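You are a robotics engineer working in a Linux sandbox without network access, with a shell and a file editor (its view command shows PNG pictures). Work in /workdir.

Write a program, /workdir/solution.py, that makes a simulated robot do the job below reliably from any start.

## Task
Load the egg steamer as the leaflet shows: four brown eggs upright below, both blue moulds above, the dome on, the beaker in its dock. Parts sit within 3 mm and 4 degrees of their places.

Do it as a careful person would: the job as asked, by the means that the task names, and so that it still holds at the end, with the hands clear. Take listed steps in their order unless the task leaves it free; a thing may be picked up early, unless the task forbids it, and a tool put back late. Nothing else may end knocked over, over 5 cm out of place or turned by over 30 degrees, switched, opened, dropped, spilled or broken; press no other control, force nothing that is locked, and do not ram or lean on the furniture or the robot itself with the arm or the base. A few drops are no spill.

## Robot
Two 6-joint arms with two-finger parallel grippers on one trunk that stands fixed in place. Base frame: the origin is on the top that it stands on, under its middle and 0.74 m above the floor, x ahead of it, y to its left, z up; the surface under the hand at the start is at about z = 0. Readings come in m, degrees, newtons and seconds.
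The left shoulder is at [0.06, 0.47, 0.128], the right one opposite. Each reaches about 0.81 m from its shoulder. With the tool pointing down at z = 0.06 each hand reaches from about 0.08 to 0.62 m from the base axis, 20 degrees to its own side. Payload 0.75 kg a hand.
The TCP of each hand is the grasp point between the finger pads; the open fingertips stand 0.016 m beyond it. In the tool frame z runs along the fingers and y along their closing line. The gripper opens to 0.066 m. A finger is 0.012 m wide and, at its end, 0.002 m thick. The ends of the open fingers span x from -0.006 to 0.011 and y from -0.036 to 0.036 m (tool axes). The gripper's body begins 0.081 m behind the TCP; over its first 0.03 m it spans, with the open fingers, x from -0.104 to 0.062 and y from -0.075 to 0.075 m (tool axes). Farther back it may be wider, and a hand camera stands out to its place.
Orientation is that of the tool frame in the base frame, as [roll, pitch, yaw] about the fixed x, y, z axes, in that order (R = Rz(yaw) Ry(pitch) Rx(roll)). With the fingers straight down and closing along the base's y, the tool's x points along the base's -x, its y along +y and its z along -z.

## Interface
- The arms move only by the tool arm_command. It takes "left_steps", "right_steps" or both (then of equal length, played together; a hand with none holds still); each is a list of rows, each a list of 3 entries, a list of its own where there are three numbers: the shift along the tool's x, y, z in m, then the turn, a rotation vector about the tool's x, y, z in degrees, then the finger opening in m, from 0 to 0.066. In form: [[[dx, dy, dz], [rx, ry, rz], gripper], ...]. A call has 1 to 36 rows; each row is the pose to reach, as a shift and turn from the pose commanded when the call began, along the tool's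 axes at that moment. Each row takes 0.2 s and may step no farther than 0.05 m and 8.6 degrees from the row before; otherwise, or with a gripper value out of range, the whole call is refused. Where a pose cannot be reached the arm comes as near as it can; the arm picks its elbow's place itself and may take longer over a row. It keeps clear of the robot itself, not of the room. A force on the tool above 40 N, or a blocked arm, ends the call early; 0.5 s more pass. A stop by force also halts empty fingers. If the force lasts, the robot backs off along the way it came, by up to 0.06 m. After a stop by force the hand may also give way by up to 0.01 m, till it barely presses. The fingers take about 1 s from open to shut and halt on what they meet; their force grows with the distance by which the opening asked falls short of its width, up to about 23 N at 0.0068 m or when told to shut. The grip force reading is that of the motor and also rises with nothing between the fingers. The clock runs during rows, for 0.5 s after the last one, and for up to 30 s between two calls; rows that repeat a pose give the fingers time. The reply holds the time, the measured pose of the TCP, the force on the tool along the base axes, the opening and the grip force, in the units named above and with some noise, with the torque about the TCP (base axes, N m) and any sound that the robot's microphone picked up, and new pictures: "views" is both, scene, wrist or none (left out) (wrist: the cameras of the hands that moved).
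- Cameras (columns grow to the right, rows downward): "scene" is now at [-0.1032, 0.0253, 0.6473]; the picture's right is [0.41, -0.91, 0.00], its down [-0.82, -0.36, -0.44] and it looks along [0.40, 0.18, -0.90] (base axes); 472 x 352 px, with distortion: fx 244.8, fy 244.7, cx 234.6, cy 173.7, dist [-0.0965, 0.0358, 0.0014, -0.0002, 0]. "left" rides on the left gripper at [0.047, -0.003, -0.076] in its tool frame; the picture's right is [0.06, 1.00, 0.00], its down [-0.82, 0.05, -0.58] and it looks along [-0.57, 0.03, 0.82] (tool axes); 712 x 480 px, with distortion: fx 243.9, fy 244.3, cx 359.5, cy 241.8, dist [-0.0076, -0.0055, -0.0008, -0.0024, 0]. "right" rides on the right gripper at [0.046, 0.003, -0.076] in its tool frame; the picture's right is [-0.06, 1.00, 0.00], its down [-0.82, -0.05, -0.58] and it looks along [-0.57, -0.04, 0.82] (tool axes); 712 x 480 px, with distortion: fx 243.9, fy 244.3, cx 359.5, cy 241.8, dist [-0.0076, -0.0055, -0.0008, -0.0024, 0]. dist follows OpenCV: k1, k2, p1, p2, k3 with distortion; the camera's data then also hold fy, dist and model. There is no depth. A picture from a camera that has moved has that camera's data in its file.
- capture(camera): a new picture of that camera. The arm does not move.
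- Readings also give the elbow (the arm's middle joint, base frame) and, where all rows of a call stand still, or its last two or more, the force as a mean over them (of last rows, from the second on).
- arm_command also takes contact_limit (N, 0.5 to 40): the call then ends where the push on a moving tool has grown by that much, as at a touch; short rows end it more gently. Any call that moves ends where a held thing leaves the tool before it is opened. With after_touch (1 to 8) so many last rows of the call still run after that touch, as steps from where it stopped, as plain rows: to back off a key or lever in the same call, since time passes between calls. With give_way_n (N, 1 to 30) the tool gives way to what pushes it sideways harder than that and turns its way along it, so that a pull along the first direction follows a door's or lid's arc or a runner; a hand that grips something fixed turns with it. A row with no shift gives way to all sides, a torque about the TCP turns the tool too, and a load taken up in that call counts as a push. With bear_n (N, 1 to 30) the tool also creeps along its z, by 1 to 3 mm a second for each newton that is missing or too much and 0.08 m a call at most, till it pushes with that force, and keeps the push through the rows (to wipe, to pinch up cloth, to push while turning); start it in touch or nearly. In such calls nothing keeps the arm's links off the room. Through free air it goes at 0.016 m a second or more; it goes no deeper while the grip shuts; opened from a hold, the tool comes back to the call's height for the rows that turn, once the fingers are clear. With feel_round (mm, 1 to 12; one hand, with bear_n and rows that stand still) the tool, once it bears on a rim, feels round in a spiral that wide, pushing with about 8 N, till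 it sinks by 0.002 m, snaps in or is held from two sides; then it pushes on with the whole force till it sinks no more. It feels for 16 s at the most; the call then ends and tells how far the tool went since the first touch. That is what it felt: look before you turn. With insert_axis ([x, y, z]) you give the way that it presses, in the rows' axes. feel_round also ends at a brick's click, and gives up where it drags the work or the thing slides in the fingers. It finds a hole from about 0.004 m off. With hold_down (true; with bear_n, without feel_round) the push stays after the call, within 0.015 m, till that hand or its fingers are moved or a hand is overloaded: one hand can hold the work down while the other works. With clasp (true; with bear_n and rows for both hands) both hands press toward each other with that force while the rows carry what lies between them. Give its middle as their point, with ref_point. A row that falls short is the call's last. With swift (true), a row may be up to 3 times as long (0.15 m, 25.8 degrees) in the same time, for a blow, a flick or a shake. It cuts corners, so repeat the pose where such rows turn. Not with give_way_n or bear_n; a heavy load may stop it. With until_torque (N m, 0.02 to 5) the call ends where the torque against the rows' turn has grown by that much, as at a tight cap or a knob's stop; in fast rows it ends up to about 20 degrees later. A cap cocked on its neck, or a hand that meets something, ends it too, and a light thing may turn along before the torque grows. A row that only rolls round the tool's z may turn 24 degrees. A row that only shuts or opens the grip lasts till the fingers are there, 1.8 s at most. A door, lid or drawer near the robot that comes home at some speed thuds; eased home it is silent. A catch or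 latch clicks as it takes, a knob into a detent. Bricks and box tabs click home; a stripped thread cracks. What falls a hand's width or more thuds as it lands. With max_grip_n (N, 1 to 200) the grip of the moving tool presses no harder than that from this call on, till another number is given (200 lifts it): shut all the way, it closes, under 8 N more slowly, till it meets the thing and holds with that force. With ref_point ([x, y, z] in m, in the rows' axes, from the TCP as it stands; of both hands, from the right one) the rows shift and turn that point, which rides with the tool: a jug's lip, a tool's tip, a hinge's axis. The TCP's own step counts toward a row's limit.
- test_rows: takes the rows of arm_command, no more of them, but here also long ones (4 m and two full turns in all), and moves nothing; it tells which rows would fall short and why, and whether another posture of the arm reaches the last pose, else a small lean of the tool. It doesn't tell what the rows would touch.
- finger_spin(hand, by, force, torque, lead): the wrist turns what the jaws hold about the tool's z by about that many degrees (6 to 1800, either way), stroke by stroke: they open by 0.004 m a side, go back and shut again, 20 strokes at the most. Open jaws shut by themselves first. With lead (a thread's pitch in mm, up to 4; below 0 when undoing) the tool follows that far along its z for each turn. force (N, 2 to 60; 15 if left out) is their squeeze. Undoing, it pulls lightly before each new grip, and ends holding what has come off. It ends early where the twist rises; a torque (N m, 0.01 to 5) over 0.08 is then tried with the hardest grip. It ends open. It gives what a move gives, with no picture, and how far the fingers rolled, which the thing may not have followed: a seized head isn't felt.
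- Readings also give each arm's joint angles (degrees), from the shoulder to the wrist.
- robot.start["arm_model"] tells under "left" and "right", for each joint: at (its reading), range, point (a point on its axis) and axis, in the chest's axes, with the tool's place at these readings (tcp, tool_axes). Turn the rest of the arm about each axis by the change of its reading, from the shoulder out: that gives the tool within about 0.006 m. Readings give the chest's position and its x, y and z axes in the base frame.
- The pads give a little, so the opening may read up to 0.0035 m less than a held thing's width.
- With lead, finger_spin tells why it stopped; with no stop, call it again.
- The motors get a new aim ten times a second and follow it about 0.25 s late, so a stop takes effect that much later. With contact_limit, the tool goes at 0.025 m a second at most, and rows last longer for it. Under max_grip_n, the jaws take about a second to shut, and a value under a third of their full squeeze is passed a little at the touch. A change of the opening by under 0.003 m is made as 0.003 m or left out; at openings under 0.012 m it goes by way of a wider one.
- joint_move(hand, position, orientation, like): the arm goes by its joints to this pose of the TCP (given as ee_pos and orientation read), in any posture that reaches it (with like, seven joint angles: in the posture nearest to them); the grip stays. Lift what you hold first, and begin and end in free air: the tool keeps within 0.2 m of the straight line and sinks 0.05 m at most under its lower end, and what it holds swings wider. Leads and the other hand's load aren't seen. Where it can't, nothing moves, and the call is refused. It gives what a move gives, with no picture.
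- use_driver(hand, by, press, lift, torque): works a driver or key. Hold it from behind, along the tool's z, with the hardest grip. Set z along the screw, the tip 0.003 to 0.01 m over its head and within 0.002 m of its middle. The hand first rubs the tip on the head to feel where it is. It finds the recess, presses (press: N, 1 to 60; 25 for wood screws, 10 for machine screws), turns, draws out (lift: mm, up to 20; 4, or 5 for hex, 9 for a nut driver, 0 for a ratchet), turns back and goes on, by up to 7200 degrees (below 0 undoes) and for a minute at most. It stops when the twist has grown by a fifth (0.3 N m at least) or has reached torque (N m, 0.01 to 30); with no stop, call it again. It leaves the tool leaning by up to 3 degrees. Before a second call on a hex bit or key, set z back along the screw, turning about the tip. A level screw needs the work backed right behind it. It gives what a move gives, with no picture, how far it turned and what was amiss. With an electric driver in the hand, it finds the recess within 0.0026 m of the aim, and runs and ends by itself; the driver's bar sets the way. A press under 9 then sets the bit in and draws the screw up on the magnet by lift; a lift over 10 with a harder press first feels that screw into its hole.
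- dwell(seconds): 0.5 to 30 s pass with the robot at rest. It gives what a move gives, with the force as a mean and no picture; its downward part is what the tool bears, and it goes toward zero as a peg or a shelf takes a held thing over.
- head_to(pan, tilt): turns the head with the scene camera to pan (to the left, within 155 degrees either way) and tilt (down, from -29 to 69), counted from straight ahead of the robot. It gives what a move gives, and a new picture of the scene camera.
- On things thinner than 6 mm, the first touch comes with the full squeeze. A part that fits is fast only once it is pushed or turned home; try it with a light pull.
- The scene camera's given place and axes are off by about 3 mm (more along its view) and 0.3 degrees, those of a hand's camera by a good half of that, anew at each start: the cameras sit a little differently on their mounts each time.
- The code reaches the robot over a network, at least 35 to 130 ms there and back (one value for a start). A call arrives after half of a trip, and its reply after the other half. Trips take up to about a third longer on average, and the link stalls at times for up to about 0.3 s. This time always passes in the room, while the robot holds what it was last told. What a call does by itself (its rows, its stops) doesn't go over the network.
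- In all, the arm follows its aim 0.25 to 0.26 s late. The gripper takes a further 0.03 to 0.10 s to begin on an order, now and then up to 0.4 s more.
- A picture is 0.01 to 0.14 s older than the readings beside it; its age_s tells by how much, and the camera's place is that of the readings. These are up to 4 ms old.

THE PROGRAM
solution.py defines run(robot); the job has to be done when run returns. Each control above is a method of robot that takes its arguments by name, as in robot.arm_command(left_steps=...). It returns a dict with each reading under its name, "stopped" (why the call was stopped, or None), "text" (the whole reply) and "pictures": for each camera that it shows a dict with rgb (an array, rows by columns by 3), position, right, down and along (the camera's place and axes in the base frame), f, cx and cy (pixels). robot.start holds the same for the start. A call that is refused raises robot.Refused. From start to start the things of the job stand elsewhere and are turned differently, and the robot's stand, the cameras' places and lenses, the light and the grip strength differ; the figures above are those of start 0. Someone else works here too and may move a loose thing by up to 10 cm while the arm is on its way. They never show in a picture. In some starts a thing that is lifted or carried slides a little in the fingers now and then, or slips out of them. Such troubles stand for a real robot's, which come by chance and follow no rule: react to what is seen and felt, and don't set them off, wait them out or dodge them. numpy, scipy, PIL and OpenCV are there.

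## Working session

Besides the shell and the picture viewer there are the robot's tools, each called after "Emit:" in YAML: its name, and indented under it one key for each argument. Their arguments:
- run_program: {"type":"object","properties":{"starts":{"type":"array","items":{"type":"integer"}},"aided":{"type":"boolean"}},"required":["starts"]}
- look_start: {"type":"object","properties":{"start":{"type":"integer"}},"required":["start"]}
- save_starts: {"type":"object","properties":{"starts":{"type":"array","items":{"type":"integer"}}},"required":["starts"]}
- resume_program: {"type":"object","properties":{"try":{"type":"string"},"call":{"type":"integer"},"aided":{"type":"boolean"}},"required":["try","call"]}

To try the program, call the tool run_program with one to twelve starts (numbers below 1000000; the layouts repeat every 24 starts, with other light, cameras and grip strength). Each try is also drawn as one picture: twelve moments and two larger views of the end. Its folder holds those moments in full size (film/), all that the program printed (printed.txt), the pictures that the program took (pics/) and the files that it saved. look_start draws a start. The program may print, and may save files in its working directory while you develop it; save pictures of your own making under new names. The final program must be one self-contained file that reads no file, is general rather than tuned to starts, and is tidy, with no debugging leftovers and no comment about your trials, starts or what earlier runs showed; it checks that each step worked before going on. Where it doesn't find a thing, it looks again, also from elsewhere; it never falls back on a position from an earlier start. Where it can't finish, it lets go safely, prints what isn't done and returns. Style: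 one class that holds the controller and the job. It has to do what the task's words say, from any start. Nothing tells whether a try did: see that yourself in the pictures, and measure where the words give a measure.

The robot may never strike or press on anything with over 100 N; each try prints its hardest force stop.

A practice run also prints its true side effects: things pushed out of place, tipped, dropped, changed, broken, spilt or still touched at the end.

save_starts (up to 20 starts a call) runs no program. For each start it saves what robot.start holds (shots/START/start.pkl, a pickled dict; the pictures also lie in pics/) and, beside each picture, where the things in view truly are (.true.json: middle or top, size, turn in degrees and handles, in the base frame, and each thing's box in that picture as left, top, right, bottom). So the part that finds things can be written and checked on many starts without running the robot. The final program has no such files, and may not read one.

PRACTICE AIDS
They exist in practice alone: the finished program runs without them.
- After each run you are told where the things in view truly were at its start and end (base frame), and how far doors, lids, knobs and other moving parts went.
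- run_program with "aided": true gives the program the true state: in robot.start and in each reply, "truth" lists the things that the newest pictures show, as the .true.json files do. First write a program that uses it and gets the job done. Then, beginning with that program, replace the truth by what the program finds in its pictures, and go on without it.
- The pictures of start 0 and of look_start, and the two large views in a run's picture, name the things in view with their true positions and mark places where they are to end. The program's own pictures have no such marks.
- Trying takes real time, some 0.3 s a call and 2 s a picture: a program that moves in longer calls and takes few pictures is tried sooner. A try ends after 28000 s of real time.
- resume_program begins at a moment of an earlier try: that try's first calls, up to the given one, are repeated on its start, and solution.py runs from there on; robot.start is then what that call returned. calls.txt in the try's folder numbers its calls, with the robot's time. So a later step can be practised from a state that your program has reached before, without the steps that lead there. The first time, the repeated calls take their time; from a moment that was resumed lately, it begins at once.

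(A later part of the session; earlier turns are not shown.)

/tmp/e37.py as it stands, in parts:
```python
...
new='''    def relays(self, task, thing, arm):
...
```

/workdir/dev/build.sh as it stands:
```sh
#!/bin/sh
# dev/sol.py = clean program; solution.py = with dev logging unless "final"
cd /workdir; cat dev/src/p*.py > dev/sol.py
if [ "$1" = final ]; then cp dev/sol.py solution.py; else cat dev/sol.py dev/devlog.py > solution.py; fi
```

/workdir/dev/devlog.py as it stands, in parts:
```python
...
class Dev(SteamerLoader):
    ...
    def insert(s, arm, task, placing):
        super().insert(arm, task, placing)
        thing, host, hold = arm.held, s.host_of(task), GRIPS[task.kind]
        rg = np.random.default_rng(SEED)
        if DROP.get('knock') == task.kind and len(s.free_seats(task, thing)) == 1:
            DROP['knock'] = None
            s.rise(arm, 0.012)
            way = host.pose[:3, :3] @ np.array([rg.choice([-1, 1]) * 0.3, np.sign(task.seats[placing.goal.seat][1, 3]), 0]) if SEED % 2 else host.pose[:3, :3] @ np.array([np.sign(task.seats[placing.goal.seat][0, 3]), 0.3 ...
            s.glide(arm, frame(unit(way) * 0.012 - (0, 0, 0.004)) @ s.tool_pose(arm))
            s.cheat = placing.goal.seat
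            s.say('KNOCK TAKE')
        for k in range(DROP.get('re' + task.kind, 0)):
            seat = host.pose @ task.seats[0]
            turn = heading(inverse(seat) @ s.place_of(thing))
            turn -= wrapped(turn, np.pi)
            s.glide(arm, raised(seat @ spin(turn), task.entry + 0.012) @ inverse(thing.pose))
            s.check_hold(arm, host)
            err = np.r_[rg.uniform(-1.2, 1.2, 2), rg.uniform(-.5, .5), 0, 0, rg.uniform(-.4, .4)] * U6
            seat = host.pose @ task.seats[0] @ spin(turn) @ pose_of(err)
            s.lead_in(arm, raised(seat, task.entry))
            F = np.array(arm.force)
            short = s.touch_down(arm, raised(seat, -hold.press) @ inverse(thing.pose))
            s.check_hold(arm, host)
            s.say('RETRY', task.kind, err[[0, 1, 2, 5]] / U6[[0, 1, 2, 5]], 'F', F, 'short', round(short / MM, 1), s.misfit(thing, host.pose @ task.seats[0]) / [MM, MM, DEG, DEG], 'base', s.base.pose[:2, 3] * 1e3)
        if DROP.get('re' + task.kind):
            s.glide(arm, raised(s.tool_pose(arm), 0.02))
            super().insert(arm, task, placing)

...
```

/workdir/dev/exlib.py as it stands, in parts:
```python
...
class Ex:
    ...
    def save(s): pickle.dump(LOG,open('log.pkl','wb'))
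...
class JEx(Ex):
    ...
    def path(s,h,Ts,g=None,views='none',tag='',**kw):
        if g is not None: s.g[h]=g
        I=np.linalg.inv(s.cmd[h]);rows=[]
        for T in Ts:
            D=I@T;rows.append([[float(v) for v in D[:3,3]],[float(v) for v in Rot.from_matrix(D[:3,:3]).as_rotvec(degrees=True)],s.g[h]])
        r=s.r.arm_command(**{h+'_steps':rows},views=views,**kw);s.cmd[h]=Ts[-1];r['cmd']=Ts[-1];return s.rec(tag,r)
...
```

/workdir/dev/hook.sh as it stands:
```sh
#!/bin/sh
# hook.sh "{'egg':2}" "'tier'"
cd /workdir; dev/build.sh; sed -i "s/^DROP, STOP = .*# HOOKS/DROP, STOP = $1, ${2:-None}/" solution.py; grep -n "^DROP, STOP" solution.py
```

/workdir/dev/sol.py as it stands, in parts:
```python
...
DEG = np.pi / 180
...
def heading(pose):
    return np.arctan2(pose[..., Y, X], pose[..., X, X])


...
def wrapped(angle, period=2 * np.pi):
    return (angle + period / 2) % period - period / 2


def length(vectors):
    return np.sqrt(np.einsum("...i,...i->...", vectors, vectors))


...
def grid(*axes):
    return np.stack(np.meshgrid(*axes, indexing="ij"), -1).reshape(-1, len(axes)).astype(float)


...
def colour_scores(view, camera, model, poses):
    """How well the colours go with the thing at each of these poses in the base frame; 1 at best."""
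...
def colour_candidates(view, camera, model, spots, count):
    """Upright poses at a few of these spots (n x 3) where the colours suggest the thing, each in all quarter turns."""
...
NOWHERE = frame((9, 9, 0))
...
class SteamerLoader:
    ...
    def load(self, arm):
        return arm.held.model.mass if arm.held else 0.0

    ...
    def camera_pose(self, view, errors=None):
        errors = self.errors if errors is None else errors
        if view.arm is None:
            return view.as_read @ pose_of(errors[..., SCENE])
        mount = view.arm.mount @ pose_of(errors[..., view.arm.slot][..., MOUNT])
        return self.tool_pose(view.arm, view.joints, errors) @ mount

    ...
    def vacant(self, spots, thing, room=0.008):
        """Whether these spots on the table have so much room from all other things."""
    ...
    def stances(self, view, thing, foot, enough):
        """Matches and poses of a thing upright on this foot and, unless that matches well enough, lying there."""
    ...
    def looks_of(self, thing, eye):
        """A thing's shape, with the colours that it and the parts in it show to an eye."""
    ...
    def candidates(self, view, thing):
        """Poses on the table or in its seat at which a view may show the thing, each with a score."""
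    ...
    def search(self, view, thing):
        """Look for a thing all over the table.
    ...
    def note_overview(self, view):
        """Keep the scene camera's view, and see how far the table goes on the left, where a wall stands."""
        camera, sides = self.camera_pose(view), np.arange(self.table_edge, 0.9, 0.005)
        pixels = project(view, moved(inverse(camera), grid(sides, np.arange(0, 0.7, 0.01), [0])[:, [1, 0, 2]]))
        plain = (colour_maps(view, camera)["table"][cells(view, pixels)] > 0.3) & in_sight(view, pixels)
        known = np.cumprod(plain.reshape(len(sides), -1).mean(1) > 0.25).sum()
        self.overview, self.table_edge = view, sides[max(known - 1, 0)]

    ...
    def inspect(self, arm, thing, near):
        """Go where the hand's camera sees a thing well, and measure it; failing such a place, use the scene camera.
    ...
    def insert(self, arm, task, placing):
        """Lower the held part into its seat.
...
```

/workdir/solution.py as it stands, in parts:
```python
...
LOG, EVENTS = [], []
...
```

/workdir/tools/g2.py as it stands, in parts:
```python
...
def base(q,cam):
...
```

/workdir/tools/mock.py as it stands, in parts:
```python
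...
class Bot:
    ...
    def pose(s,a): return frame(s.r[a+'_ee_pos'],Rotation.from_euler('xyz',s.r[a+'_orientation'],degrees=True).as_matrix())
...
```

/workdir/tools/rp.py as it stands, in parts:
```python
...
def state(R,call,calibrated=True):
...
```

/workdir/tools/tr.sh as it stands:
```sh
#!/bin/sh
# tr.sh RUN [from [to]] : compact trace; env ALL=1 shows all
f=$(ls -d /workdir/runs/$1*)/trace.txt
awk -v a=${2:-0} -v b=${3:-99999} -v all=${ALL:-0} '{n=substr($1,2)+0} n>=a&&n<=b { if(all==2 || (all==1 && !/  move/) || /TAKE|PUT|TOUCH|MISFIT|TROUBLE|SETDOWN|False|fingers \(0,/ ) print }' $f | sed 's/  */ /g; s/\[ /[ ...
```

Emit:
run_program:
  starts: [82,84,86,89]
  aided: true

```text
start 82: the program ran to its end; ended at 184 s after 102 calls; force stops 0; side effects: none; picture: runs/042_start82/film.png
truly, at the start (base frame, m): egg steamer base middle [0.368, 0.238, 0.031], turned -96.0 degrees; water pan middle [0.265, 0.435, 0.01], turned -90.0 degrees; egg rack middle [0.42, 0.44, 0.025], turned -90.0 degrees; brown egg middle [0.221, 0.262, 0.028], turned -22.0 degrees; brown egg middle [0.115, 0.207, 0.028], turned 154.0 degrees; brown egg middle [0.231, 0.011, 0.031], turned -90.0 degrees; brown egg middle [0.299, 0.011, 0.031], turned -90.0 degrees; upper tier middle [0.415, 0.024, 0.045], turned -98.0 degrees; blue egg bite mould middle [0.135, 0.126, 0.015], turned 63.0 degrees; blue egg bite mould middle [0.112, -0.021, 0.015], turned -37.0 degrees; steamer dome middle [0.299, 0.615, 0.034], turned 43.0 degrees; water beaker middle [0.16, 0.382, 0.03], turned 92.0 degrees; waffle iron base middle [0.382, -0.49, 0.045], turned -90.0 degrees; leaflet middle [0.619, -0.46, 0.133], turned -90.0 degrees; upper waffle plate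 middle [0.44, -0.305, 0.023], turned -90.0 degrees; clamp knob middle [0.21, -0.4, 0.011], turned -90.0 degrees
truly, at the end (base frame, m): egg steamer base middle [0.368, 0.238, 0.031], turned -96.0 degrees; water pan middle [0.265, 0.435, 0.01], turned -90.0 degrees; egg rack middle [0.42, 0.44, 0.025], turned -90.0 degrees; brown egg middle [0.221, 0.262, 0.028], turned -22.0 degrees; brown egg middle [0.115, 0.207, 0.028], turned 154.0 degrees; brown egg middle [0.231, 0.011, 0.031], turned -90.0 degrees; brown egg middle [0.299, 0.011, 0.031], turned -90.0 degrees; upper tier middle [0.371, 0.259, 0.095], turned -96.0 degrees; blue egg bite mould middle [0.367, 0.224, 0.121], turned 81.0 degrees; blue egg bite mould middle [0.375, 0.301, 0.125], turned -52.0 degrees; steamer dome middle [0.372, 0.259, 0.14], turned -96.0 degrees; water beaker middle [0.16, 0.382, 0.03], turned 92.0 degrees; clamp knob middle [0.21, -0.4, 0.011], turned -90.0 degrees; waffle iron base middle [0.382, -0.49, 0.045], turned -90.0 degrees; pin cap middle [0.205, -0.34, 0.009], turned -90.0 degrees; drip tray middle [0.267, -0.64, 0.01], turned -90.0 degrees
The steamer is loaded.
cpu 32.479802452 calls 103 pictures 41

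start 84: the program ran to its end; ended at 196 s after 116 calls; force stops 0; side effects: none; picture: runs/042_start84/film.png
truly, at the start (base frame, m): egg steamer base middle [0.386, 0.129, 0.031], turned -85.0 degrees; water pan middle [0.27, 0.346, 0.01], turned 76.0 degrees; egg rack middle [0.42, 0.34, 0.025], turned -90.0 degrees; brown egg middle [0.165, 0.004, 0.028], turned -9.0 degrees; brown egg middle [0.062, -0.088, 0.028], turned -62.0 degrees; brown egg middle [0.165, 0.212, 0.028], turned 49.0 degrees; brown egg middle [0.305, -0.116, 0.031], turned -89.0 degrees; upper tier middle [0.432, -0.072, 0.045], turned -89.0 degrees; blue egg bite mould middle [0.167, 0.127, 0.015], turned -10.0 degrees; blue egg bite mould middle [0.068, 0.243, 0.015], turned 102.0 degrees; steamer dome middle [0.4, 0.522, 0.034], turned 4.0 degrees; water beaker middle [0.257, 0.213, 0.03], turned 24.0 degrees; wooden egg holder middle [0.27, -0.083, 0.01], turned -89.0 degrees; waffle iron top middle [0.344, -0.24, 0.012], turned -90.0 degrees; leaflet middle [0.614, 0.189, 0.133], turned -91.0 degrees; lamp cap middle [0.205, -0.38, 0.008], turned -90.0 degrees
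truly, at the end (base frame, m): egg steamer base middle [0.386, 0.129, 0.031], turned -85.0 degrees; water pan middle [0.27, 0.346, 0.01], turned 76.0 degrees; egg rack middle [0.42, 0.34, 0.025], turned -90.0 degrees; brown egg middle [0.165, 0.004, 0.028], turned -9.0 degrees; brown egg middle [0.062, -0.088, 0.028], turned -62.0 degrees; brown egg middle [0.165, 0.212, 0.028], turned 49.0 degrees; brown egg middle [0.305, -0.116, 0.031], turned -89.0 degrees; upper tier middle [0.383, 0.153, 0.095], turned -84.0 degrees; blue egg bite mould middle [0.379, 0.194, 0.125], turned 14.0 degrees; blue egg bite mould middle [0.386, 0.117, 0.121], turned 141.0 degrees; steamer dome middle [0.383, 0.153, 0.14], turned -84.0 degrees; water beaker middle [0.257, 0.213, 0.03], turned 24.0 degrees; clamp knob middle [0.21, -0.5, 0.011], turned -90.0 degrees; pin cap middle [0.205, -0.44, 0.009], turned -90.0 degrees; lower waffle plate middle [0.305, -0.405, 0.006], turned -90.0 degrees; lamp cap middle [0.205, -0.38, 0.008], turned -90.0 degrees
The steamer is loaded.
cpu 33.292202172 calls 117 pictures 44

start 86: the program ran to its end; ended at 245 s after 127 calls; force stops 0; side effects: none; picture: runs/042_start86/film.png
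truly, at the start (base frame, m): egg steamer base middle [0.379, 0.23, 0.031], turned -93.0 degrees; water pan middle [0.259, 0.434, 0.01], turned -103.0 degrees; egg rack middle [0.416, 0.444, 0.025], turned -88.0 degrees; brown egg middle [0.128, 0.307, 0.028], turned -29.0 degrees; brown egg middle [0.165, 0.126, 0.028], turned 6.0 degrees; brown egg middle [0.259, 0.252, 0.028], turned 95.0 degrees; brown egg middle [0.079, 0.106, 0.028], turned 23.0 degrees; upper tier middle [0.409, 0.03, 0.045], turned -92.0 degrees; blue egg bite mould middle [0.23, 0.315, 0.015], turned -90.0 degrees; blue egg bite mould middle [0.194, -0.1, 0.015], turned 8.0 degrees; steamer dome middle [0.295, 0.623, 0.034], turned 89.0 degrees; water beaker middle [0.235, 0.163, 0.03], turned -97.0 degrees; waffle iron base middle [0.382, -0.49, 0.045], turned -90.0 degrees; leaflet middle [0.619, -0.46, 0.133], turned -90.0 degrees; upper waffle plate middle [0.44, -0.305, 0.023], turned -90.0 degrees; lower waffle plate middle [0.305, -0.305, 0.006], turned -90.0 degrees
truly, at the end (base frame, m): egg steamer base middle [0.379, 0.23, 0.031], turned -93.0 degrees; water pan middle [0.259, 0.434, 0.01], turned -103.0 degrees; egg rack middle [0.416, 0.444, 0.025], turned -88.0 degrees; brown egg middle [0.128, 0.307, 0.028], turned -29.0 degrees; brown egg middle [0.165, 0.126, 0.028], turned 6.0 degrees; brown egg middle [0.259, 0.252, 0.028], turned 95.0 degrees; brown egg middle [0.079, 0.106, 0.028], turned 23.0 degrees; upper tier middle [0.38, 0.251, 0.095], turned -92.0 degrees; blue egg bite mould middle [0.379, 0.215, 0.121], turned -110.0 degrees; blue egg bite mould middle [0.383, 0.293, 0.125], turned 30.0 degrees; steamer dome middle [0.381, 0.251, 0.14], turned 88.0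 degrees; water beaker middle [0.235, 0.163, 0.03], turned -97.0 degrees; clamp knob middle [0.21, -0.4, 0.011], turned -90.0 degrees; waffle iron base middle [0.382, -0.49, 0.045], turned -90.0 degrees; pin cap middle [0.205, -0.34, 0.009], turned -90.0 degrees; drip tray middle [0.267, -0.64, 0.01], turned -90.0 degrees
Trouble: the base isn't found
The steamer is loaded.
cpu 57.308345957 calls 128 pictures 52

start 89: the program ran to its end; ended at 174 s after 104 calls; force stops 0; side effects: none; picture: runs/042_start89/film.png
truly, at the start (base frame, m): egg steamer base middle [0.375, 0.237, 0.031], turned -94.0 degrees; water pan middle [0.239, 0.434, 0.01], turned -80.0 degrees; egg rack middle [0.424, 0.441, 0.025], turned -87.0 degrees; brown egg middle [0.111, 0.151, 0.028], turned -105.0 degrees; brown egg middle [0.312, 0.067, 0.031], turned -95.0 degrees; brown egg middle [0.072, 0.073, 0.028], turned 42.0 degrees; brown egg middle [0.038, 0.15, 0.028], turned -116.0 degrees; upper tier middle [0.467, 0.016, 0.045], turned -103.0 degrees; blue egg bite mould middle [0.115, 0.325, 0.015], turned 110.0 degrees; blue egg bite mould middle [0.096, 0.246, 0.015], turned 16.0 degrees; steamer dome middle [0.266, 0.601, 0.034], turned -7.0 degrees; water beaker middle [0.249, 0.194, 0.03], turned 80.0 degrees; waffle iron base middle [0.382, -0.49, 0.045], turned -90.0 degrees; leaflet middle [0.619, -0.46, 0.133], turned -90.0 degrees; upper waffle plate middle [0.44, -0.305, 0.023], turned -90.0 degrees; lower waffle plate middle [0.305, -0.305, 0.006], turned -90.0 degrees
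truly, at the end (base frame, m): egg steamer base middle [0.375, 0.237, 0.031], turned -94.0 degrees; water pan middle [0.239, 0.434, 0.01], turned -80.0 degrees; egg rack middle [0.424, 0.441, 0.025], turned -87.0 degrees; brown egg middle [0.111, 0.151, 0.028], turned -105.0 degrees; brown egg middle [0.312, 0.067, 0.031], turned -95.0 degrees; brown egg middle [0.072, 0.073, 0.028], turned 42.0 degrees; brown egg middle [0.038, 0.15, 0.028], turned -116.0 degrees; upper tier middle [0.377, 0.259, 0.095], turned -94.0 degrees; blue egg bite mould middle [0.383, 0.29, 0.126], turned 106.0 degrees; blue egg bite mould middle [0.374, 0.223, 0.121], turned 35.0 degrees; steamer dome middle [0.378, 0.258, 0.14], turned -94.0 degrees; water beaker middle [0.249, 0.194, 0.03], turned 80.0 degrees; clamp knob middle [0.21, -0.4, 0.011], turned -90.0 degrees; waffle iron base middle [0.382, -0.49, 0.045], turned -90.0 degrees; pin cap middle [0.205, -0.34, 0.009], turned -90.0 degrees; drip tray middle [0.267, -0.64, 0.01], turned -90.0 degrees
The steamer is loaded.
cpu 30.213636514 calls 105 pictures 41
```

```bash
cd /workdir; ALL=1 tools/tr.sh 042_start86 0 30 | grep -i "base\|TROUBLE" | head -30; sed -i 's/unit(way) \* 0.012 - (0, 0, 0.004)/unit(way) * 0.024 + (0, 0, 0.002)/; s/way = host.pose\[:3, :3\] @ np.array(\[rg.choice.*/way = host.pose[:3, :3] @ np.array([np.sign(task.seats[placing.goal.seat][0, 3]), 0.3 * (SEED % 3 - 1), 0])/' dev/devlog.py; dev/hook.sh "{'knock':'mould','skip':('pan','rack','egg')}" "'beaker'"; python -c "import solution"
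```

```text
[4 t6] search S base False [9000. 9000. 0.] 0 [0.31, 0.22, 0.22]
[5 t6] search S base False [9000. 9000. 0.] 0 [0.31, 0.23, 0.22]
[7 t20] search l base False [9000. 9000. 0.] 0 [0.13, 0.12, 0.11]
[9 t25] search l base False [9000. 9000. 0.] 0 [0.1, 0.08, 0.07]
[11 t32] search l base False [9000. 9000. 0.] 0 [0.08, 0.06, 0.05]
[13 t38] search l base False [9000. 9000. 0.] 0 [0.06, 0.05, 0.04]
[16 t45] search r base False [9000. 9000. 0.] 0 [0.16, 0.13, 0.13]
[18 t50] search r base False [9000. 9000. 0.] 0 [0.19, 0.17, 0.15]
[20 t56] search r base False [9000. 9000. 0.] 0 [0.16, 0.1, 0.1]
[22 t61] search r base False [9000. 9000. 0.] 0 [0.07, 0.05, 0.05]
[23 t65] TROUBLE the base isn't found
[24 t65] search S base False [9000. 9000. 0.] 0 [0.29, 0.23, 0.21]
[25 t65] search S base True [381.3 254.5 0.] -92 [0.3, 0.23, 0.21]
[27 t75] see S base True n165 m0.58 s4 [-0. -0. 3.6 1.7 -0.3 -2.3] 
[28 t75] VOTE base -94 -> -94 [136. 33. 113. -20.] True
[28 t75] see l base True n390 m0.75 s5 [1.1 -0.8 0.4 0.2 0.2 1.6] 
[30 t81] see S base True n207 m0.65 s2 [-0.6 0.4 0.1 0.9 0.7 0.1] 
2034:DROP, STOP = {'knock':'mould','skip':('pan','rack','egg')}, 'beaker'
```

Emit:
run_program:
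  starts: [82,84,89]
  aided: true

```text
start 82: the program ran to its end; ended at 417 s after 242 calls; force stops 1, the hardest at 40 N; side effects: none; picture: runs/043_start82/film.png
truly, at the start (base frame, m): egg steamer base middle [0.368, 0.238, 0.031], turned -96.0 degrees; water pan middle [0.265, 0.435, 0.01], turned -90.0 degrees; egg rack middle [0.42, 0.44, 0.025], turned -90.0 degrees; brown egg middle [0.221, 0.262, 0.028], turned -22.0 degrees; brown egg middle [0.115, 0.207, 0.028], turned 154.0 degrees; brown egg middle [0.231, 0.011, 0.031], turned -90.0 degrees; brown egg middle [0.299, 0.011, 0.031], turned -90.0 degrees; upper tier middle [0.415, 0.024, 0.045], turned -98.0 degrees; blue egg bite mould middle [0.135, 0.126, 0.015], turned 63.0 degrees; blue egg bite mould middle [0.112, -0.021, 0.015], turned -37.0 degrees; steamer dome middle [0.299, 0.615, 0.034], turned 43.0 degrees; water beaker middle [0.16, 0.382, 0.03], turned 92.0 degrees; waffle iron base middle [0.382, -0.49, 0.045], turned -90.0 degrees; leaflet middle [0.619, -0.46, 0.133], turned -90.0 degrees; upper waffle plate middle [0.44, -0.305, 0.023], turned -90.0 degrees; clamp knob middle [0.21, -0.4, 0.011], turned -90.0 degrees
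truly, at the end (base frame, m): egg steamer base middle [0.368, 0.237, 0.031], turned -96.0 degrees; water pan middle [0.265, 0.435, 0.01], turned -90.0 degrees; egg rack middle [0.42, 0.44, 0.025], turned -90.0 degrees; brown egg middle [0.221, 0.262, 0.028], turned -22.0 degrees; brown egg middle [0.115, 0.207, 0.028], turned 154.0 degrees; brown egg middle [0.231, 0.011, 0.031], turned -90.0 degrees; brown egg middle [0.299, 0.011, 0.031], turned -90.0 degrees; upper tier middle [0.371, 0.259, 0.095], turned -96.0 degrees; blue egg bite mould middle [0.368, 0.224, 0.121], turned 86.0 degrees; blue egg bite mould middle [0.375, 0.296, 0.121], turned -144.0 degrees; steamer dome middle [0.372, 0.259, 0.14], turned 84.0 degrees; water beaker middle [0.16, 0.382, 0.03], turned 92.0 degrees; clamp knob middle [0.21, -0.4, 0.011], turned -90.0 degrees; waffle iron base middle [0.382, -0.49, 0.045], turned -90.0 degrees; pin cap middle [0.205, -0.34, 0.009], turned -90.0 degrees; drip tray middle [0.267, -0.64, 0.01], turned -90.0 degrees
Trouble: the left arm was stopped: stopped in row 11 (left hand): the force on the tool passed its limit at 40 N (the readings are from after the stop); the commanded pose is now the measured one
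Trouble: the dome doesn't go in
Trouble: the dome isn't where it was
The steamer is loaded.
cpu 79.92980635100001 calls 243 pictures 94

start 84: the program ran to its end; ended at 446 s after 265 calls; force stops 2, the hardest at 40 N; side effects: none; picture: runs/043_start84/film.png
truly, at the start (base frame, m): egg steamer base middle [0.386, 0.129, 0.031], turned -85.0 degrees; water pan middle [0.27, 0.346, 0.01], turned 76.0 degrees; egg rack middle [0.42, 0.34, 0.025], turned -90.0 degrees; brown egg middle [0.165, 0.004, 0.028], turned -9.0 degrees; brown egg middle [0.062, -0.088, 0.028], turned -62.0 degrees; brown egg middle [0.165, 0.212, 0.028], turned 49.0 degrees; brown egg middle [0.305, -0.116, 0.031], turned -89.0 degrees; upper tier middle [0.432, -0.072, 0.045], turned -89.0 degrees; blue egg bite mould middle [0.167, 0.127, 0.015], turned -10.0 degrees; blue egg bite mould middle [0.068, 0.243, 0.015], turned 102.0 degrees; steamer dome middle [0.4, 0.522, 0.034], turned 4.0 degrees; water beaker middle [0.257, 0.213, 0.03], turned 24.0 degrees; wooden egg holder middle [0.27, -0.083, 0.01], turned -89.0 degrees; waffle iron top middle [0.344, -0.24, 0.012], turned -90.0 degrees; leaflet middle [0.614, 0.189, 0.133], turned -91.0 degrees; lamp cap middle [0.205, -0.38, 0.008], turned -90.0 degrees
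truly, at the end (base frame, m): egg steamer base middle [0.386, 0.129, 0.031], turned -85.0 degrees; water pan middle [0.27, 0.346, 0.01], turned 76.0 degrees; egg rack middle [0.42, 0.34, 0.025], turned -90.0 degrees; brown egg middle [0.165, 0.004, 0.028], turned -9.0 degrees; brown egg middle [0.062, -0.088, 0.028], turned -62.0 degrees; brown egg middle [0.165, 0.212, 0.028], turned 49.0 degrees; brown egg middle [0.305, -0.116, 0.031], turned -89.0 degrees; upper tier middle [0.383, 0.152, 0.095], turned -84.0 degrees; blue egg bite mould middle [0.378, 0.187, 0.121], turned 3.0 degrees; blue egg bite mould middle [0.385, 0.116, 0.121], turned 155.0 degrees; steamer dome middle [0.382, 0.152, 0.14], turned 96.0 degrees; water beaker middle [0.257, 0.213, 0.03], turned 24.0 degrees; clamp knob middle [0.21, -0.5, 0.011], turned -90.0 degrees; pin cap middle [0.205, -0.44, 0.009], turned -90.0 degrees; lower waffle plate middle [0.305, -0.405, 0.006], turned -90.0 degrees; lamp cap middle [0.205, -0.38, 0.008], turned -90.0 degrees
Trouble: the left arm was stopped: stopped in row 3 (left hand): the force on the tool passed its limit at 40 N (the readings are from after the stop); the commanded pose is now the measured one
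Trouble: the left arm was stopped: stopped in row 7 (left hand): the force on the tool passed its limit at 40 N (the readings are from after the stop); the commanded pose is now the measured one
Trouble: the dome doesn't go in
Trouble: the mould isn't where it was
Trouble: the mould isn't where it was
Trouble: the mould isn't where it was
The steamer is loaded.
cpu 86.619918877 calls 266 pictures 102

start 89: the program ran to its end; ended at 293 s after 183 calls; force stops 0; side effects: none; picture: runs/043_start89/film.png
truly, at the start (base frame, m): egg steamer base middle [0.375, 0.237, 0.031], turned -94.0 degrees; water pan middle [0.239, 0.434, 0.01], turned -80.0 degrees; egg rack middle [0.424, 0.441, 0.025], turned -87.0 degrees; brown egg middle [0.111, 0.151, 0.028], turned -105.0 degrees; brown egg middle [0.312, 0.067, 0.031], turned -95.0 degrees; brown egg middle [0.072, 0.073, 0.028], turned 42.0 degrees; brown egg middle [0.038, 0.15, 0.028], turned -116.0 degrees; upper tier middle [0.467, 0.016, 0.045], turned -103.0 degrees; blue egg bite mould middle [0.115, 0.325, 0.015], turned 110.0 degrees; blue egg bite mould middle [0.096, 0.246, 0.015], turned 16.0 degrees; steamer dome middle [0.266, 0.601, 0.034], turned -7.0 degrees; water beaker middle [0.249, 0.194, 0.03], turned 80.0 degrees; waffle iron base middle [0.382, -0.49, 0.045], turned -90.0 degrees; leaflet middle [0.619, -0.46, 0.133], turned -90.0 degrees; upper waffle plate middle [0.44, -0.305, 0.023], turned -90.0 degrees; lower waffle plate middle [0.305, -0.305, 0.006], turned -90.0 degrees
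truly, at the end (base frame, m): egg steamer base middle [0.375, 0.237, 0.031], turned -94.0 degrees; water pan middle [0.239, 0.434, 0.01], turned -80.0 degrees; egg rack middle [0.424, 0.441, 0.025], turned -87.0 degrees; brown egg middle [0.111, 0.151, 0.028], turned -105.0 degrees; brown egg middle [0.312, 0.067, 0.031], turned -95.0 degrees; brown egg middle [0.072, 0.073, 0.028], turned 42.0 degrees; brown egg middle [0.038, 0.15, 0.028], turned -116.0 degrees; upper tier middle [0.376, 0.26, 0.095], turned -94.0 degrees; blue egg bite mould middle [0.378, 0.296, 0.121], turned 150.0 degrees; blue egg bite mould middle [0.374, 0.225, 0.121], turned 34.0 degrees; steamer dome middle [0.376, 0.26, 0.14], turned -94.0 degrees; water beaker middle [0.249, 0.194, 0.03], turned 80.0 degrees; clamp knob middle [0.21, -0.4, 0.011], turned -90.0 degrees; waffle iron base middle [0.382, -0.49, 0.045], turned -90.0 degrees; pin cap middle [0.205, -0.34, 0.009], turned -90.0 degrees; drip tray middle [0.267, -0.64, 0.01], turned -90.0 degrees
Trouble: the dome doesn't go in
Trouble: the mould isn't where it was
The steamer is loaded.
cpu 49.455056175 calls 184 pictures 72
```

```bash
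cd /workdir; for r in runs/03[0-9]_* runs/04[01]_*; do grep -m1 "search S base" $r/trace.txt 2>/dev/null | sed "s|^|$(basename $r) |; s/  */ /g"; done | awk '{print $1,$7,$(NF-2),$(NF-1),$NF}' | sort -k3 | head -14
```

```text
033_start49 False [0.2, 0.18, 0.18]
040_start77 False [0.21, 0.19, 0.17]
030_start24 False [0.29, 0.29, 0.25]
041_start86 False [0.31, 0.22, 0.22]
031_start24 False [0.31, 0.29, 0.28]
032_start24 False [0.31, 0.29, 0.28]
041_start88 True [0.34, 0.21, 0.18]
030_start38 True [0.35, 0.22, 0.21]
038_start68 True [0.36, 0.26, 0.2]
040_start80 True [0.36, 0.29, 0.28]
034_start55 True [0.37, 0.31, 0.26]
036_start62 True [0.38, 0.36, 0.33]
035_start62 True [0.38, 0.36, 0.34]
037_start62 True [0.38, 0.36, 0.34]
```

```bash
cd /workdir; for r in 033_start49 040_start77 032_start24 036_start62 040_start80; do echo $r; grep "search . base\|TROUBLE\|VOTE base" runs/$r/trace.txt | head -8 | sed 's/  */ /g'; done; python - <<'E'
from PIL import Image
ims=[Image.open(f'/workdir/runs/{r}/pics/'+sorted(f for f in __import__('os').listdir(f'/workdir/runs/{r}/pics') if f.endswith('scene.png'))[1]) for r in ('042_start86','040_start77','036_start62','041_start88')]
W,H=ims[0].size
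m=Image.new('RGB',(2*W,2*H))
for i,im in enumerate(ims): m.paste(im.convert('RGB'),(i%2*W,i//2*H))
m.save('/workdir/v/m1.png')
E
```

```text
033_start49
[5 t10] search S base False [9000. 9000. 0.] 0 [0.2, 0.18, 0.18]
[6 t10] search S base False [9000. 9000. 0.] 0 [0.24, 0.19, 0.18]
[8 t22] search l base False [9000. 9000. 0.] 0 [0.09, 0.08, 0.07]
[10 t28] search l base False [9000. 9000. 0.] 0 [0.16, 0.14, 0.13]
[12 t34] search l base False [9000. 9000. 0.] 0 [0.21, 0.15, 0.07]
[14 t39] search l base False [9000. 9000. 0.] 0 [0.12, 0.1, 0.1]
[17 t45] search r base False [9000. 9000. 0.] 0 [0.18, 0.16, 0.16]
[19 t49] search r base False [9000. 9000. 0.] 0 [0.19, 0.18, 0.18]
040_start77
[4 t7] search S base False [9000. 9000. 0.] 0 [0.21, 0.19, 0.17]
[5 t7] search S base False [9000. 9000. 0.] 0 [0.21, 0.18, 0.17]
[7 t19] search l base True [351. 264.7 0. ] -88 [0.39, 0.24, 0.22]
[9 t25] VOTE base -88 -> 92 [ -5. -58. -15. -44.] True
[9 t25] TROUBLE the base isn't where it was
[10 t25] search S base False [351. 264.7 0. ] 92 [0.16, 0.13, 0.12]
[12 t34] search S base True [405.1 287.9 0. ] -89 [0.54, 0.54, 0.45]
[14 t41] VOTE base -89 -> -89 [133. -7. 110. -1.] True
032_start24
[5 t7] search S base False [9000. 9000. 0.] 0 [0.31, 0.29, 0.28]
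[6 t7] search S base True [364.6 266.1 0. ] -100 [0.38, 0.31, 0.31]
[8 t21] VOTE base -100 -> -100 [ 92. -17. 70. -37.] True
[10 t26] VOTE base -93 -> -93 [194. -54. 163. -60.] True
[12 t33] VOTE base -91 -> -91 [ 307. -108. 274. -98.] True
[14 t38] TROUBLE the rack isn't where it was
[27 t65] VOTE base -91 -> -91 [ 327. -103. 293. -100.] True
[27 t65] TROUBLE the base isn't where it was
036_start62
[4 t7] search S base True [382.6 254.8 0. ] -100 [0.38, 0.36, 0.33]
[6 t18] VOTE base -100 -> -100 [111. -20. 89. -25.] True
[8 t24] VOTE base -93 -> -93 [270. -35. 234. -59.] True
[10 t31] VOTE base -92 -> -92 [ 374. -71. 337. -129.] True
[21 t44] VOTE base -92 -> -92 [ 420. -48. 378. -107.] False
[47 t89] TROUBLE DEV drop
[124 t261] TROUBLE DEV drop
[129 t282] TROUBLE the egg can't be taken as planned
040_start80
[4 t6] search S base True [349.5 252.4 0. ] -100 [0.36, 0.29, 0.28]
[6 t19] VOTE base -100 -> -100 [108. 18. 85. 8.] True
[8 t25] VOTE base -95 -> -95 [180. -13. 155. -12.] True
[10 t32] VOTE base -94 -> -94 [330. -41. 292. -51.] True
[21 t48] VOTE base -93 -> -93 [385. -32. 321. -41.] False
[161 t238] TROUBLE the egg doesn't sit well
```

View /workdir/v/m1.png

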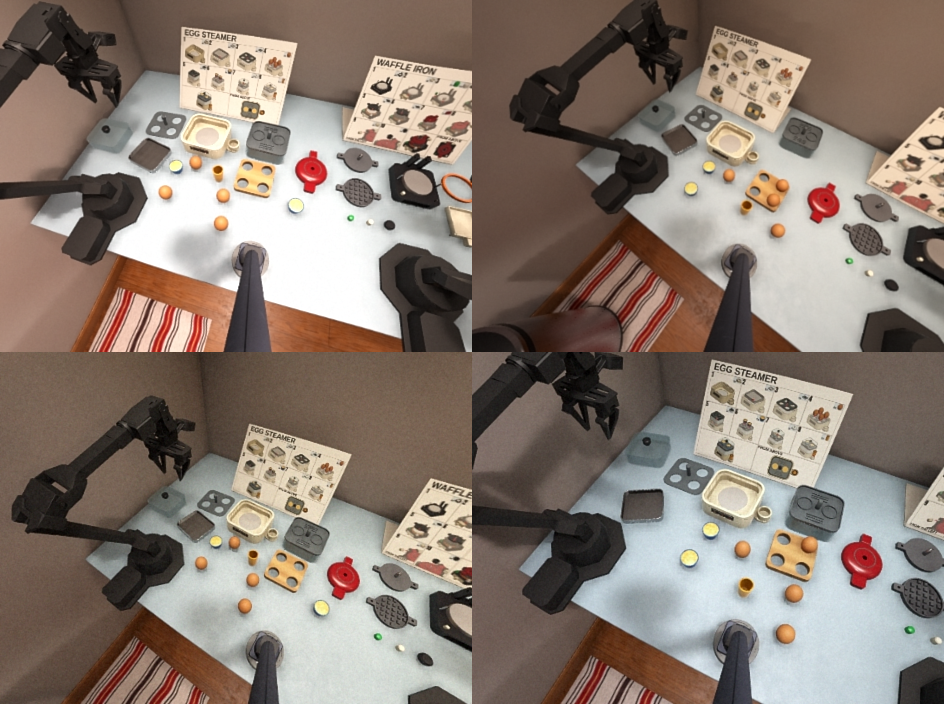

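```bash
cd /workdir; grep -n "def colour_candidates" -A42 dev/src/p3_vision.py; grep -n "def colour_scores" -A22 dev/src/p3_vision.py;  grep -n "def colour_maps" -A45 dev/src/p3_vision.py; for r in 040_start77 033_start49 042_start86; do grep -m2 "search S leaflet" runs/$r/trace.txt; done
```

```text
257:def colour_candidates(view, camera, model, spots, count):
258-    """Upright poses at a few of these spots (n x 3) where the colours suggest the thing, each in all quarter turns."""
259-    colour, points, _ = model.patches[0]
260-    pixels = project(view, moved(inverse(camera) @ frame(spots), points[::2]))
261-    promise = (colour_maps(view, camera)[colour][cells(view, pixels)] * in_sight(view, pixels)).mean(-1)
262-    spots = spots[promise > 0.5 * promise.max()]
263-    turns = np.arange(0, model.period, 12 * DEG) if model.period else [0.0]
264-    quarters = np.arange(0, model.period - DEG, np.pi / 2) if model.period else [0.0]
265-    candidates = []
266-    if len(spots):
267-        scores = np.stack([colour_scores(view, camera, model, frame(spots, about(Z, turn))) for turn in turns], -1)
268-        while len(candidates) < count * len(quarters) and scores.max() > 0.1:
269-            spot, turn = np.unravel_index(scores.argmax(), scores.shape)
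270-            candidates += [frame(spots[spot], about(Z, turns[turn] + quarter)) for quarter in quarters]
271-            scores[length(spots - spots[spot]) < max(0.025, 0.4 * model.radius)] = 0
272-    return candidates
273-
274-
247:def colour_scores(view, camera, model, poses):
248-    """How well the colours go with the thing at each of these poses in the base frame; 1 at best."""
249-    maps = colour_maps(view, camera)
250-    total = 0
251-    for colour, points, weight in model.patches:
252-        pixels = project(view, moved(inverse(camera) @ poses, points))
253-        total = total + weight * np.where(in_sight(view, pixels), maps[colour][cells(view, pixels)], 0.2).mean(-1)
254-    return total / sum(weight for _, _, weight in model.patches if weight > 0)
255-
256-
257-def colour_candidates(view, camera, model, spots, count):
258-    """Upright poses at a few of these spots (n x 3) where the colours suggest the thing, each in all quarter turns."""
259-    colour, points, _ = model.patches[0]
260-    pixels = project(view, moved(inverse(camera) @ frame(spots), points[::2]))
261-    promise = (colour_maps(view, camera)[colour][cells(view, pixels)] * in_sight(view, pixels)).mean(-1)
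262-    spots = spots[promise > 0.5 * promise.max()]
263-    turns = np.arange(0, model.period, 12 * DEG) if model.period else [0.0]
264-    quarters = np.arange(0, model.period - DEG, np.pi / 2) if model.period else [0.0]
265-    candidates = []
266-    if len(spots):
267-        scores = np.stack([colour_scores(view, camera, model, frame(spots, about(Z, turn))) for turn in turns], -1)
268-        while len(candidates) < count * len(quarters) and scores.max() > 0.1:
269-            spot, turn = np.unravel_index(scores.argmax(), scores.shape)
226:def colour_maps(view, camera):
227-    """How well each pixel goes with each named colour. The table's own colour is the measure."""
228-    if view.colour_maps is None:
229-        logs = np.log(view.smooth + 8)
230-        tones = np.stack([logs[..., 0] - logs[..., 1], logs[..., 2] - logs[..., 1], logs[..., 1]], -1)
231-        top = grid(np.arange(0.03, 0.52, 0.01), np.arange(-0.3, 0.7, 0.01), [0])
232-        pixels = project(view, moved(inverse(camera), top))
233-        table = tones[cells(view, pixels[in_sight(view, pixels)])]
234-        if len(table) < 20:
235-            table = tones[::8, ::8].reshape(-1, 3)
236-        table = table[table[:, 1] - table[:, 0] >= np.median(table[:, 1] - table[:, 0])]
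237-        tones -= np.median(table[table[:, 2] >= np.percentile(table[:, 2], 30)], 0)
238-        likeness = {}
239-        for name, (mean, width) in COLOURS.items():
240-            misses = (tones[..., None, :] - np.float32(mean)) / np.float32(width)
241-            likeness[name] = 1 / (1 + (misses ** 2).sum(-1).min(-1) / 8) ** 3
242-        rivalry = {name: sum(likeness[rival] for rival in RIVALS.get(name, ["table"])) for name in likeness}
243-        view.colour_maps = {name: 1.2 * like / (like + rivalry[name] + 0.2) for name, like in likeness.items()}
244-    return view.colour_maps
245-
246-
247-def colour_scores(view, camera, model, poses):
248-    """How well the colours go with the thing at each of these poses in the base frame; 1 at best."""
249-    maps = colour_maps(view, camera)
250-    total = 0
251-    for colour, points, weight in model.patches:
252-        pixels = project(view, moved(inverse(camera) @ poses, points))
253-        total = total + weight * np.where(in_sight(view, pixels), maps[colour][cells(view, pixels)], 0.2).mean(-1)
254-    return total / sum(weight for _, _, weight in model.patches if weight > 0)
255-
256-
257-def colour_candidates(view, camera, model, spots, count):
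258-    """Upright poses at a few of these spots (n x 3) where the colours suggest the thing, each in all quarter turns."""
259-    colour, points, _ = model.patches[0]
260-    pixels = project(view, moved(inverse(camera) @ frame(spots), points[::2]))
261-    promise = (colour_maps(view, camera)[colour][cells(view, pixels)] * in_sight(view, pixels)).mean(-1)
262-    spots = spots[promise > 0.5 * promise.max()]
263-    turns = np.arange(0, model.period, 12 * DEG) if model.period else [0.0]
264-    quarters = np.arange(0, model.period - DEG, np.pi / 2) if model.period else [0.0]
265-    candidates = []
266-    if len(spots):
267-        scores = np.stack([colour_scores(view, camera, model, frame(spots, about(Z, turn))) for turn in turns], -1)
268-        while len(candidates) < count * len(quarters) and scores.max() > 0.1:
269-            spot, turn = np.unravel_index(scores.argmax(), scores.shape)
270-            candidates += [frame(spots[spot], about(Z, turns[turn] + quarter)) for quarter in quarters]
271-            scores[length(spots - spots[spot]) < max(0.025, 0.4 * model.radius)] = 0
[4 t7] search S leaflet True [523.1 365.3   0. ] -1 [0.48, 0.08, 0.08]
[5 t10] search S leaflet True [523.4 288.4   0. ] -1 [0.41, 0.11, 0.09]
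[4 t6] search S leaflet True [526.8 217.1   0. ] 1 [0.35, 0.1, 0.09]
```

```bash
cd /workdir; ls shots | wc -l; ls tools; cat tools/ev.py | head -40; grep -n '"base"' -B1 -A8 dev/src/p2_shapes.py | head -60
```

```text
28
b_base.py
b_egg.py
b_egg2.py
b_pan.py
b_rest.py
ba.py
band.py
cal.py
col.py
dv.py
ed.py
eggs.py
ev.py
fin.py
g1.py
g2.py
g3.py
geo.py
jl.py
m2.py
mock.py
mont.py
ms.py
rel.py
rp.py
s1.py
s2.py
s3.py
s4.py
st.py
t1.py
t2.py
t3.py
t4.py
t_egg.py
t_find.py
t_lock.py
t_wall.py
tab.py
tr.sh
tt.py
zf.py
zm.py
"""ev.py RUN call[:kind|full] ... -> v/a.png"""
from dv import *
import glob,sol,os;sys.modules['solution']=sol
def load(run):
    d=glob.glob(f'/workdir/runs/{run}*')[0];LOG,EV=pickle.load(open(d+'/log.pkl','rb'))
    files=sorted(f for f in glob.glob(d+'/pics/*.png') if not os.path.basename(f).startswith('000_'))
    caps=[i for i,(n,kw,r) in enumerate(LOG) if i and r['pictures']]
    assert len(files)==len(caps),(len(files),len(caps))
    return Record(d=d,LOG=LOG,EV=EV,pic=dict(zip(caps,files)))
def get_view(R,call):
    n,kw,r=R.LOG[call];cam,p=next(iter(r['pictures'].items()))
    v=view_of({**p,'rgb':cv2.imread(R.pic[call])[:,:,::-1].copy()});v.as_read=camera_as_read(p)
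    if cam!='scene':
        r=next(x[2] for x in R.LOG[call::-1] if cam+'_ee_pos' in x[2])
        T=frame(r[cam+'_ee_pos'],Rotation.from_euler('xyz',r[cam+'_orientation'],degrees=True).as_matrix())
        mask_bodies(v,[moved(inverse(v.as_read)@T,b) for b in hand_bodies(r[cam+'_finger_gap'])[:2]],7)
    return v
def blk(e,pose): return [(inverse(P)@pose,SHAPES[k].solids) for k,P in e['others'] if len(SHAPES[k].solids)]
if __name__=='__main__':
    R=load(sys.argv[1]);ims=[];W=int(os.environ.get('W',620))
    for a in sys.argv[2:]:
        call,kind=(a.split(':')+[''])[:2];call=int(call);v=get_view(R,call);items=[]
        for e in R.EV:
            if e['ev']=='measure' and e['call']==call and kind in('',e['kind']):
                P=e['fits'][-1].pose if e['fits'] else e['guess'];items.append((e['kind'],P,blk(e,P)))
        im=overlay(v,items,3,'auto' if kind and items else None);s=min(W/im.shape[1],W*.75/im.shape[0]);im=cv2.resize(im,None,fx=s,fy=s,interpolation=cv2.INTER_AREA)
        cv2.putText(im,a,(3,14),0,.5,(0,255,255),1);ims.append(im)
    cv2.imwrite('/workdir/v/a.png',montage(ims,min(len(ims),1280//W)))
113-SHAPES = {
114:    "base": shape(
115-        edges([rim(BASE_OUTSIDE, 60.6, ANY, FAR_SIDE), rim(BASE_OUTSIDE, 60.6, LIGHT, NEAR_SIDE),
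116-               rim(RECESS, 60.6, DARK), rim(RECESS, 51, LIGHT, FAR_SIDE),
117-               rim(WELL, 50.4, DARK, (-1, 0)), rim(WELL, 50.4, ANY, (0, 1)),
118-               rim(WELL, 28.1, LIGHT, (-1, -0.15)), rim(disc(45.2), 28.3, ANY),
119-               rim(disc(20.85), 27.7, ANY, at=DOCK), rim(disc(16.95), 27.7, DARK, at=DOCK)]),
120-        edges([rim(BASE_OUTSIDE, 60.6, LIGHT, NEAR_SIDE), rim(disc(45.2), 28.3, BLUE),
121-               rim(disc(15), 27.7, DARK, at=DOCK), rim(disc(20.9), 0, WARM, NEAR_SIDE, DOCK)],
122-              [body([(BASE_OUTSIDE, 0), (BASE_OUTSIDE, 60.6)], ANY)]),
```

```bash
cd /workdir; sed -n 122,135p dev/src/p2_shapes.py; cat > /tmp/s46.py <<'E'
import sys,glob,os; sys.path.insert(0,'/workdir/tools')
from rp import *
np.set_printoptions(precision=2,suppress=True,linewidth=200)
for run in sys.argv[1:]:
    R=load(run)
    c=min(k for k in R.pic if 'scene' in R.LOG[k][2]['pictures'])
    j,v=state(R,c,False)
    true=j.base.pose.copy()
    for t in j.things: t.lost=True;t.pose=NOWHERE
    j.note_overview(v)
    j.search(v,j.things[0])
    cam=j.camera_pose(v);looks=j.looks_of(j.base,cam[:3,3])
    print(run,'true',true[:2,3]*1e3,round(heading(true)/DEG),'colour',colour_scores(v,cam,looks,true),'vacant',j.vacant(true[None,:3,3],j.base),[(round(m,2)) for m,p in j.stances(v,j.base,true,0)])
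    spots = grid(np.arange(-0.04, 0.68, .01), np.arange(-0.36, 0.78, .01), [0]);spots=spots[j.vacant(spots,j.base)]
    for r in colour_candidates(v,cam,looks,spots,5)[::4]: print('  rough',r[:2,3]*1e3,round(heading(r)/DEG),colour_scores(v,cam,looks,r))
    for s,p in sorted(j.candidates(v,j.base),key=lambda x:-x[0])[:3]: print('  cand',round(s,2),p[:2,3]*1e3,round(heading(p)/DEG))
E
python /tmp/s46.py 040_start77 033_start49 042_start86 036_start62 041_start88 032_start24
```

```text
              [body([(BASE_OUTSIDE, 0), (BASE_OUTSIDE, 60.6)], ANY)]),
        solids=[solid(BASE_OUTSIDE, 50.4, 60.6, 6), solid(BASE_OUTSIDE, 28, 50.4, 14.3), solid(BASE_OUTSIDE, 0, 28),
                solid(disc(21), 0, 27.7, 4, DOCK)],
        patches=[patch("cream", ring((76, 70, 30), 61)), patch("cream", ring((62, 56, 18), 51)),
                 patch("paper", ring(disc(25), 29.3), 0.4), patch("cream", ring(disc(15), 22, DOCK), 1.5),
                 patch("cream", ring((150, 100, 50), 15, (10, 0)), -0.5)],
        period=360),
    "pan": shape(
        edges([rim(PAN, 19, ANY), rim(PAN_INSIDE, 18.85, ANY), rim(PAN_INSIDE, 4.1, ANY, (-1, -0.2))]),
        edges([], [body([(PAN, 0), (PAN, 19)], ANY)]),
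        solids=[solid(PAN, 3, 19, 2.7), solid(PAN, 0, 3)],
        patches=[patch("steel", ring((52, 46, 10), 12)), patch("steel", ring(disc(25), 12), 0.5),
                 patch("steel", ring((76, 70, 25), 10), -1)],
        period=180, mass=0.1),
040_start77 true [348.2  260.99] -88 colour 0.7283746432035397 vacant [ True] [0.72]
  rough [330. 250.] 60 0.8133224757053914
  rough [ 630. -360.] 96 0.7886871336362301
  rough [ 570. -300.] 24 0.774590599995393
  rough [ 620. -300.] -60 0.7263803229882168
  rough [ 540. -360.] -96 0.7147550605810605
  cand 0.21 [338.47 257.86] 0
  cand 0.19 [341.8  260.01] 76
  cand 0.17 [ 582.73 -312.12] 3
033_start49 true [379.4  262.72] -81 colour 0.8153075747765027 vacant [ True] [0.74]
  rough [360. 250.] 60 0.8521779466133852
  rough [ 630. -360.] 96 0.7877534192342025
  rough [ 560. -300.] -12 0.7719356486430535
  rough [410. 270.] -144 0.7656167875497769
  rough [400. 220.] 96 0.7575541929556773
  cand 0.2 [367.16 252.36] -19
  cand 0.18 [366.55 258.2 ] 72
  cand 0.18 [ 581.51 -294.41] 0
042_start86 true [380.2  252.97] -93 colour 0.5399253868903869 vacant [ True] [0.58]
  rough [360. 240.] 12 0.7554437426420358
  rough [ 630. -360.] 96 0.7243595230273712
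  rough [ 560. -300.] -12 0.7159062089064183
  rough [ 640. -310.] -132 0.666165122619042
  rough [410. 240.] -156 0.6633817301346706
  cand 0.31 [378.33 253.52] -93
  cand 0.22 [377.48 253.57] 6
  cand 0.22 [378.25 253.21] 88
036_start62 true [380.2  252.97] -93 colour 0.7723388305077186 vacant [ True] [0.75]
  rough [360. 240.] 60 0.8307238274659866
  rough [410. 260.] -144 0.7734351945229067
  rough [ 570. -300.] 24 0.7724621448761378
  rough [520. 250.] 156 0.7688227953054966
  rough [ 630. -360.] 96 0.7542184522518746
  cand 0.38 [382.58 254.82] -100
  cand 0.36 [385.08 255.27] -12
  cand 0.33 [385.68 256.25] 11
041_start88 true [370.8  160.99] -92 colour 0.7666657135272638 vacant [ True] [0.76]
  rough [350. 140.] 60 0.8237159573114836
  rough [390. 170.] -144 0.7464998540205834
  rough [510. 190.] 156 0.7457522933299725
  rough [480. 150.] 132 0.7095502431576068
  rough [510. 240.] -132 0.6858407289553912
  cand 0.34 [369.25 164.59] 8
  cand 0.21 [354.41 154.5 ] 68
  cand 0.18 [381.24 166.96] -171
032_start24 true [367.8  266.99] -92 colour 0.8144969474046658 vacant [ True] [0.74]
  rough [350. 250.] 60 0.855410017264195
  rough [ 560. -300.] 24 0.7702958358403964
  rough [400. 270.] -144 0.7311741396402701
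  rough [510. 300.] -132 0.7174987517870389
  rough [ 610. -300.] -60 0.7111762127815149
  cand 0.31 [364.76 266.17] 83
  cand 0.29 [365.71 265.94] -11
  cand 0.28 [361.46 264.35] -101
```

```bash
cd /workdir; cat > /tmp/s47.py <<'E'
import sys,glob,os,time; sys.path.insert(0,'/workdir/tools')
from rp import *
import sol,inspect
np.set_printoptions(precision=2,suppress=True,linewidth=200)
step=float(sys.argv[1])
src=inspect.getsource(sol.colour_candidates).replace('np.pi / 2',f'{step} * DEG');exec(src,sol.__dict__)
seen={}
for d in sorted(glob.glob('/workdir/runs/0[34]*')):
    if os.path.exists(d+'/log.pkl'): seen[d.split('start')[-1]]=os.path.basename(d)
res={};t0=time.process_time()
for run in seen.values():
    try: R=load(run)
    except Exception: continue
    c=min(k for k in R.pic if 'scene' in R.LOG[k][2]['pictures'])
    j,v=state(R,c,False)
    true={t.kind:t.pose.copy() for t in j.things if not t.lost}
    for t in j.things: t.lost=True;t.pose=NOWHERE
    j.note_overview(v)
    for t in j.things[:7]:
        j.search(v,t)
        if t.kind in true and t.kind!='leaflet':
            d=length((t.pose-true[t.kind])[:2,3])*1e3;a=abs(wrapped(heading(t.pose)-heading(true[t.kind]),np.pi/2))/DEG
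            res.setdefault(t.kind,[]).append((run,'lost' if t.lost else 'ok' if d<15 and a<7 else f'{d:.0f}mm {a:.0f}deg'))
print(step,len(seen),round(time.process_time()-t0))
for k,L in res.items(): print(k,len(L),[(r.split('start')[1],s) for r,s in L if s!='ok'])
E
python /tmp/s47.py 90 > /tmp/o90 2>&1 & python /tmp/s47.py 45 > /tmp/o45 2>&1; wait; cat /tmp/o90 /tmp/o45
```

```text
Still running in the background as job /tmp/bash_jobs.1000/07063682004a (pid 16116).
```

```bash
cat /tmp/o90 /tmp/o45
```

```text
90.0 63 402
base 63 [('24', 'lost'), ('49', 'lost'), ('62', '6mm 12deg'), ('77', 'lost'), ('86', 'lost'), ('88', '4mm 10deg')]
rack 63 [('66', 'lost'), ('90', 'lost')]
dome 63 []
tier 63 []
pan 63 [('76', 'lost')]
holder 29 []
45.0 63 732
base 63 [('86', 'lost')]
rack 63 [('66', 'lost'), ('90', 'lost')]
dome 63 []
tier 63 []
pan 63 [('76', 'lost')]
holder 29 []
```

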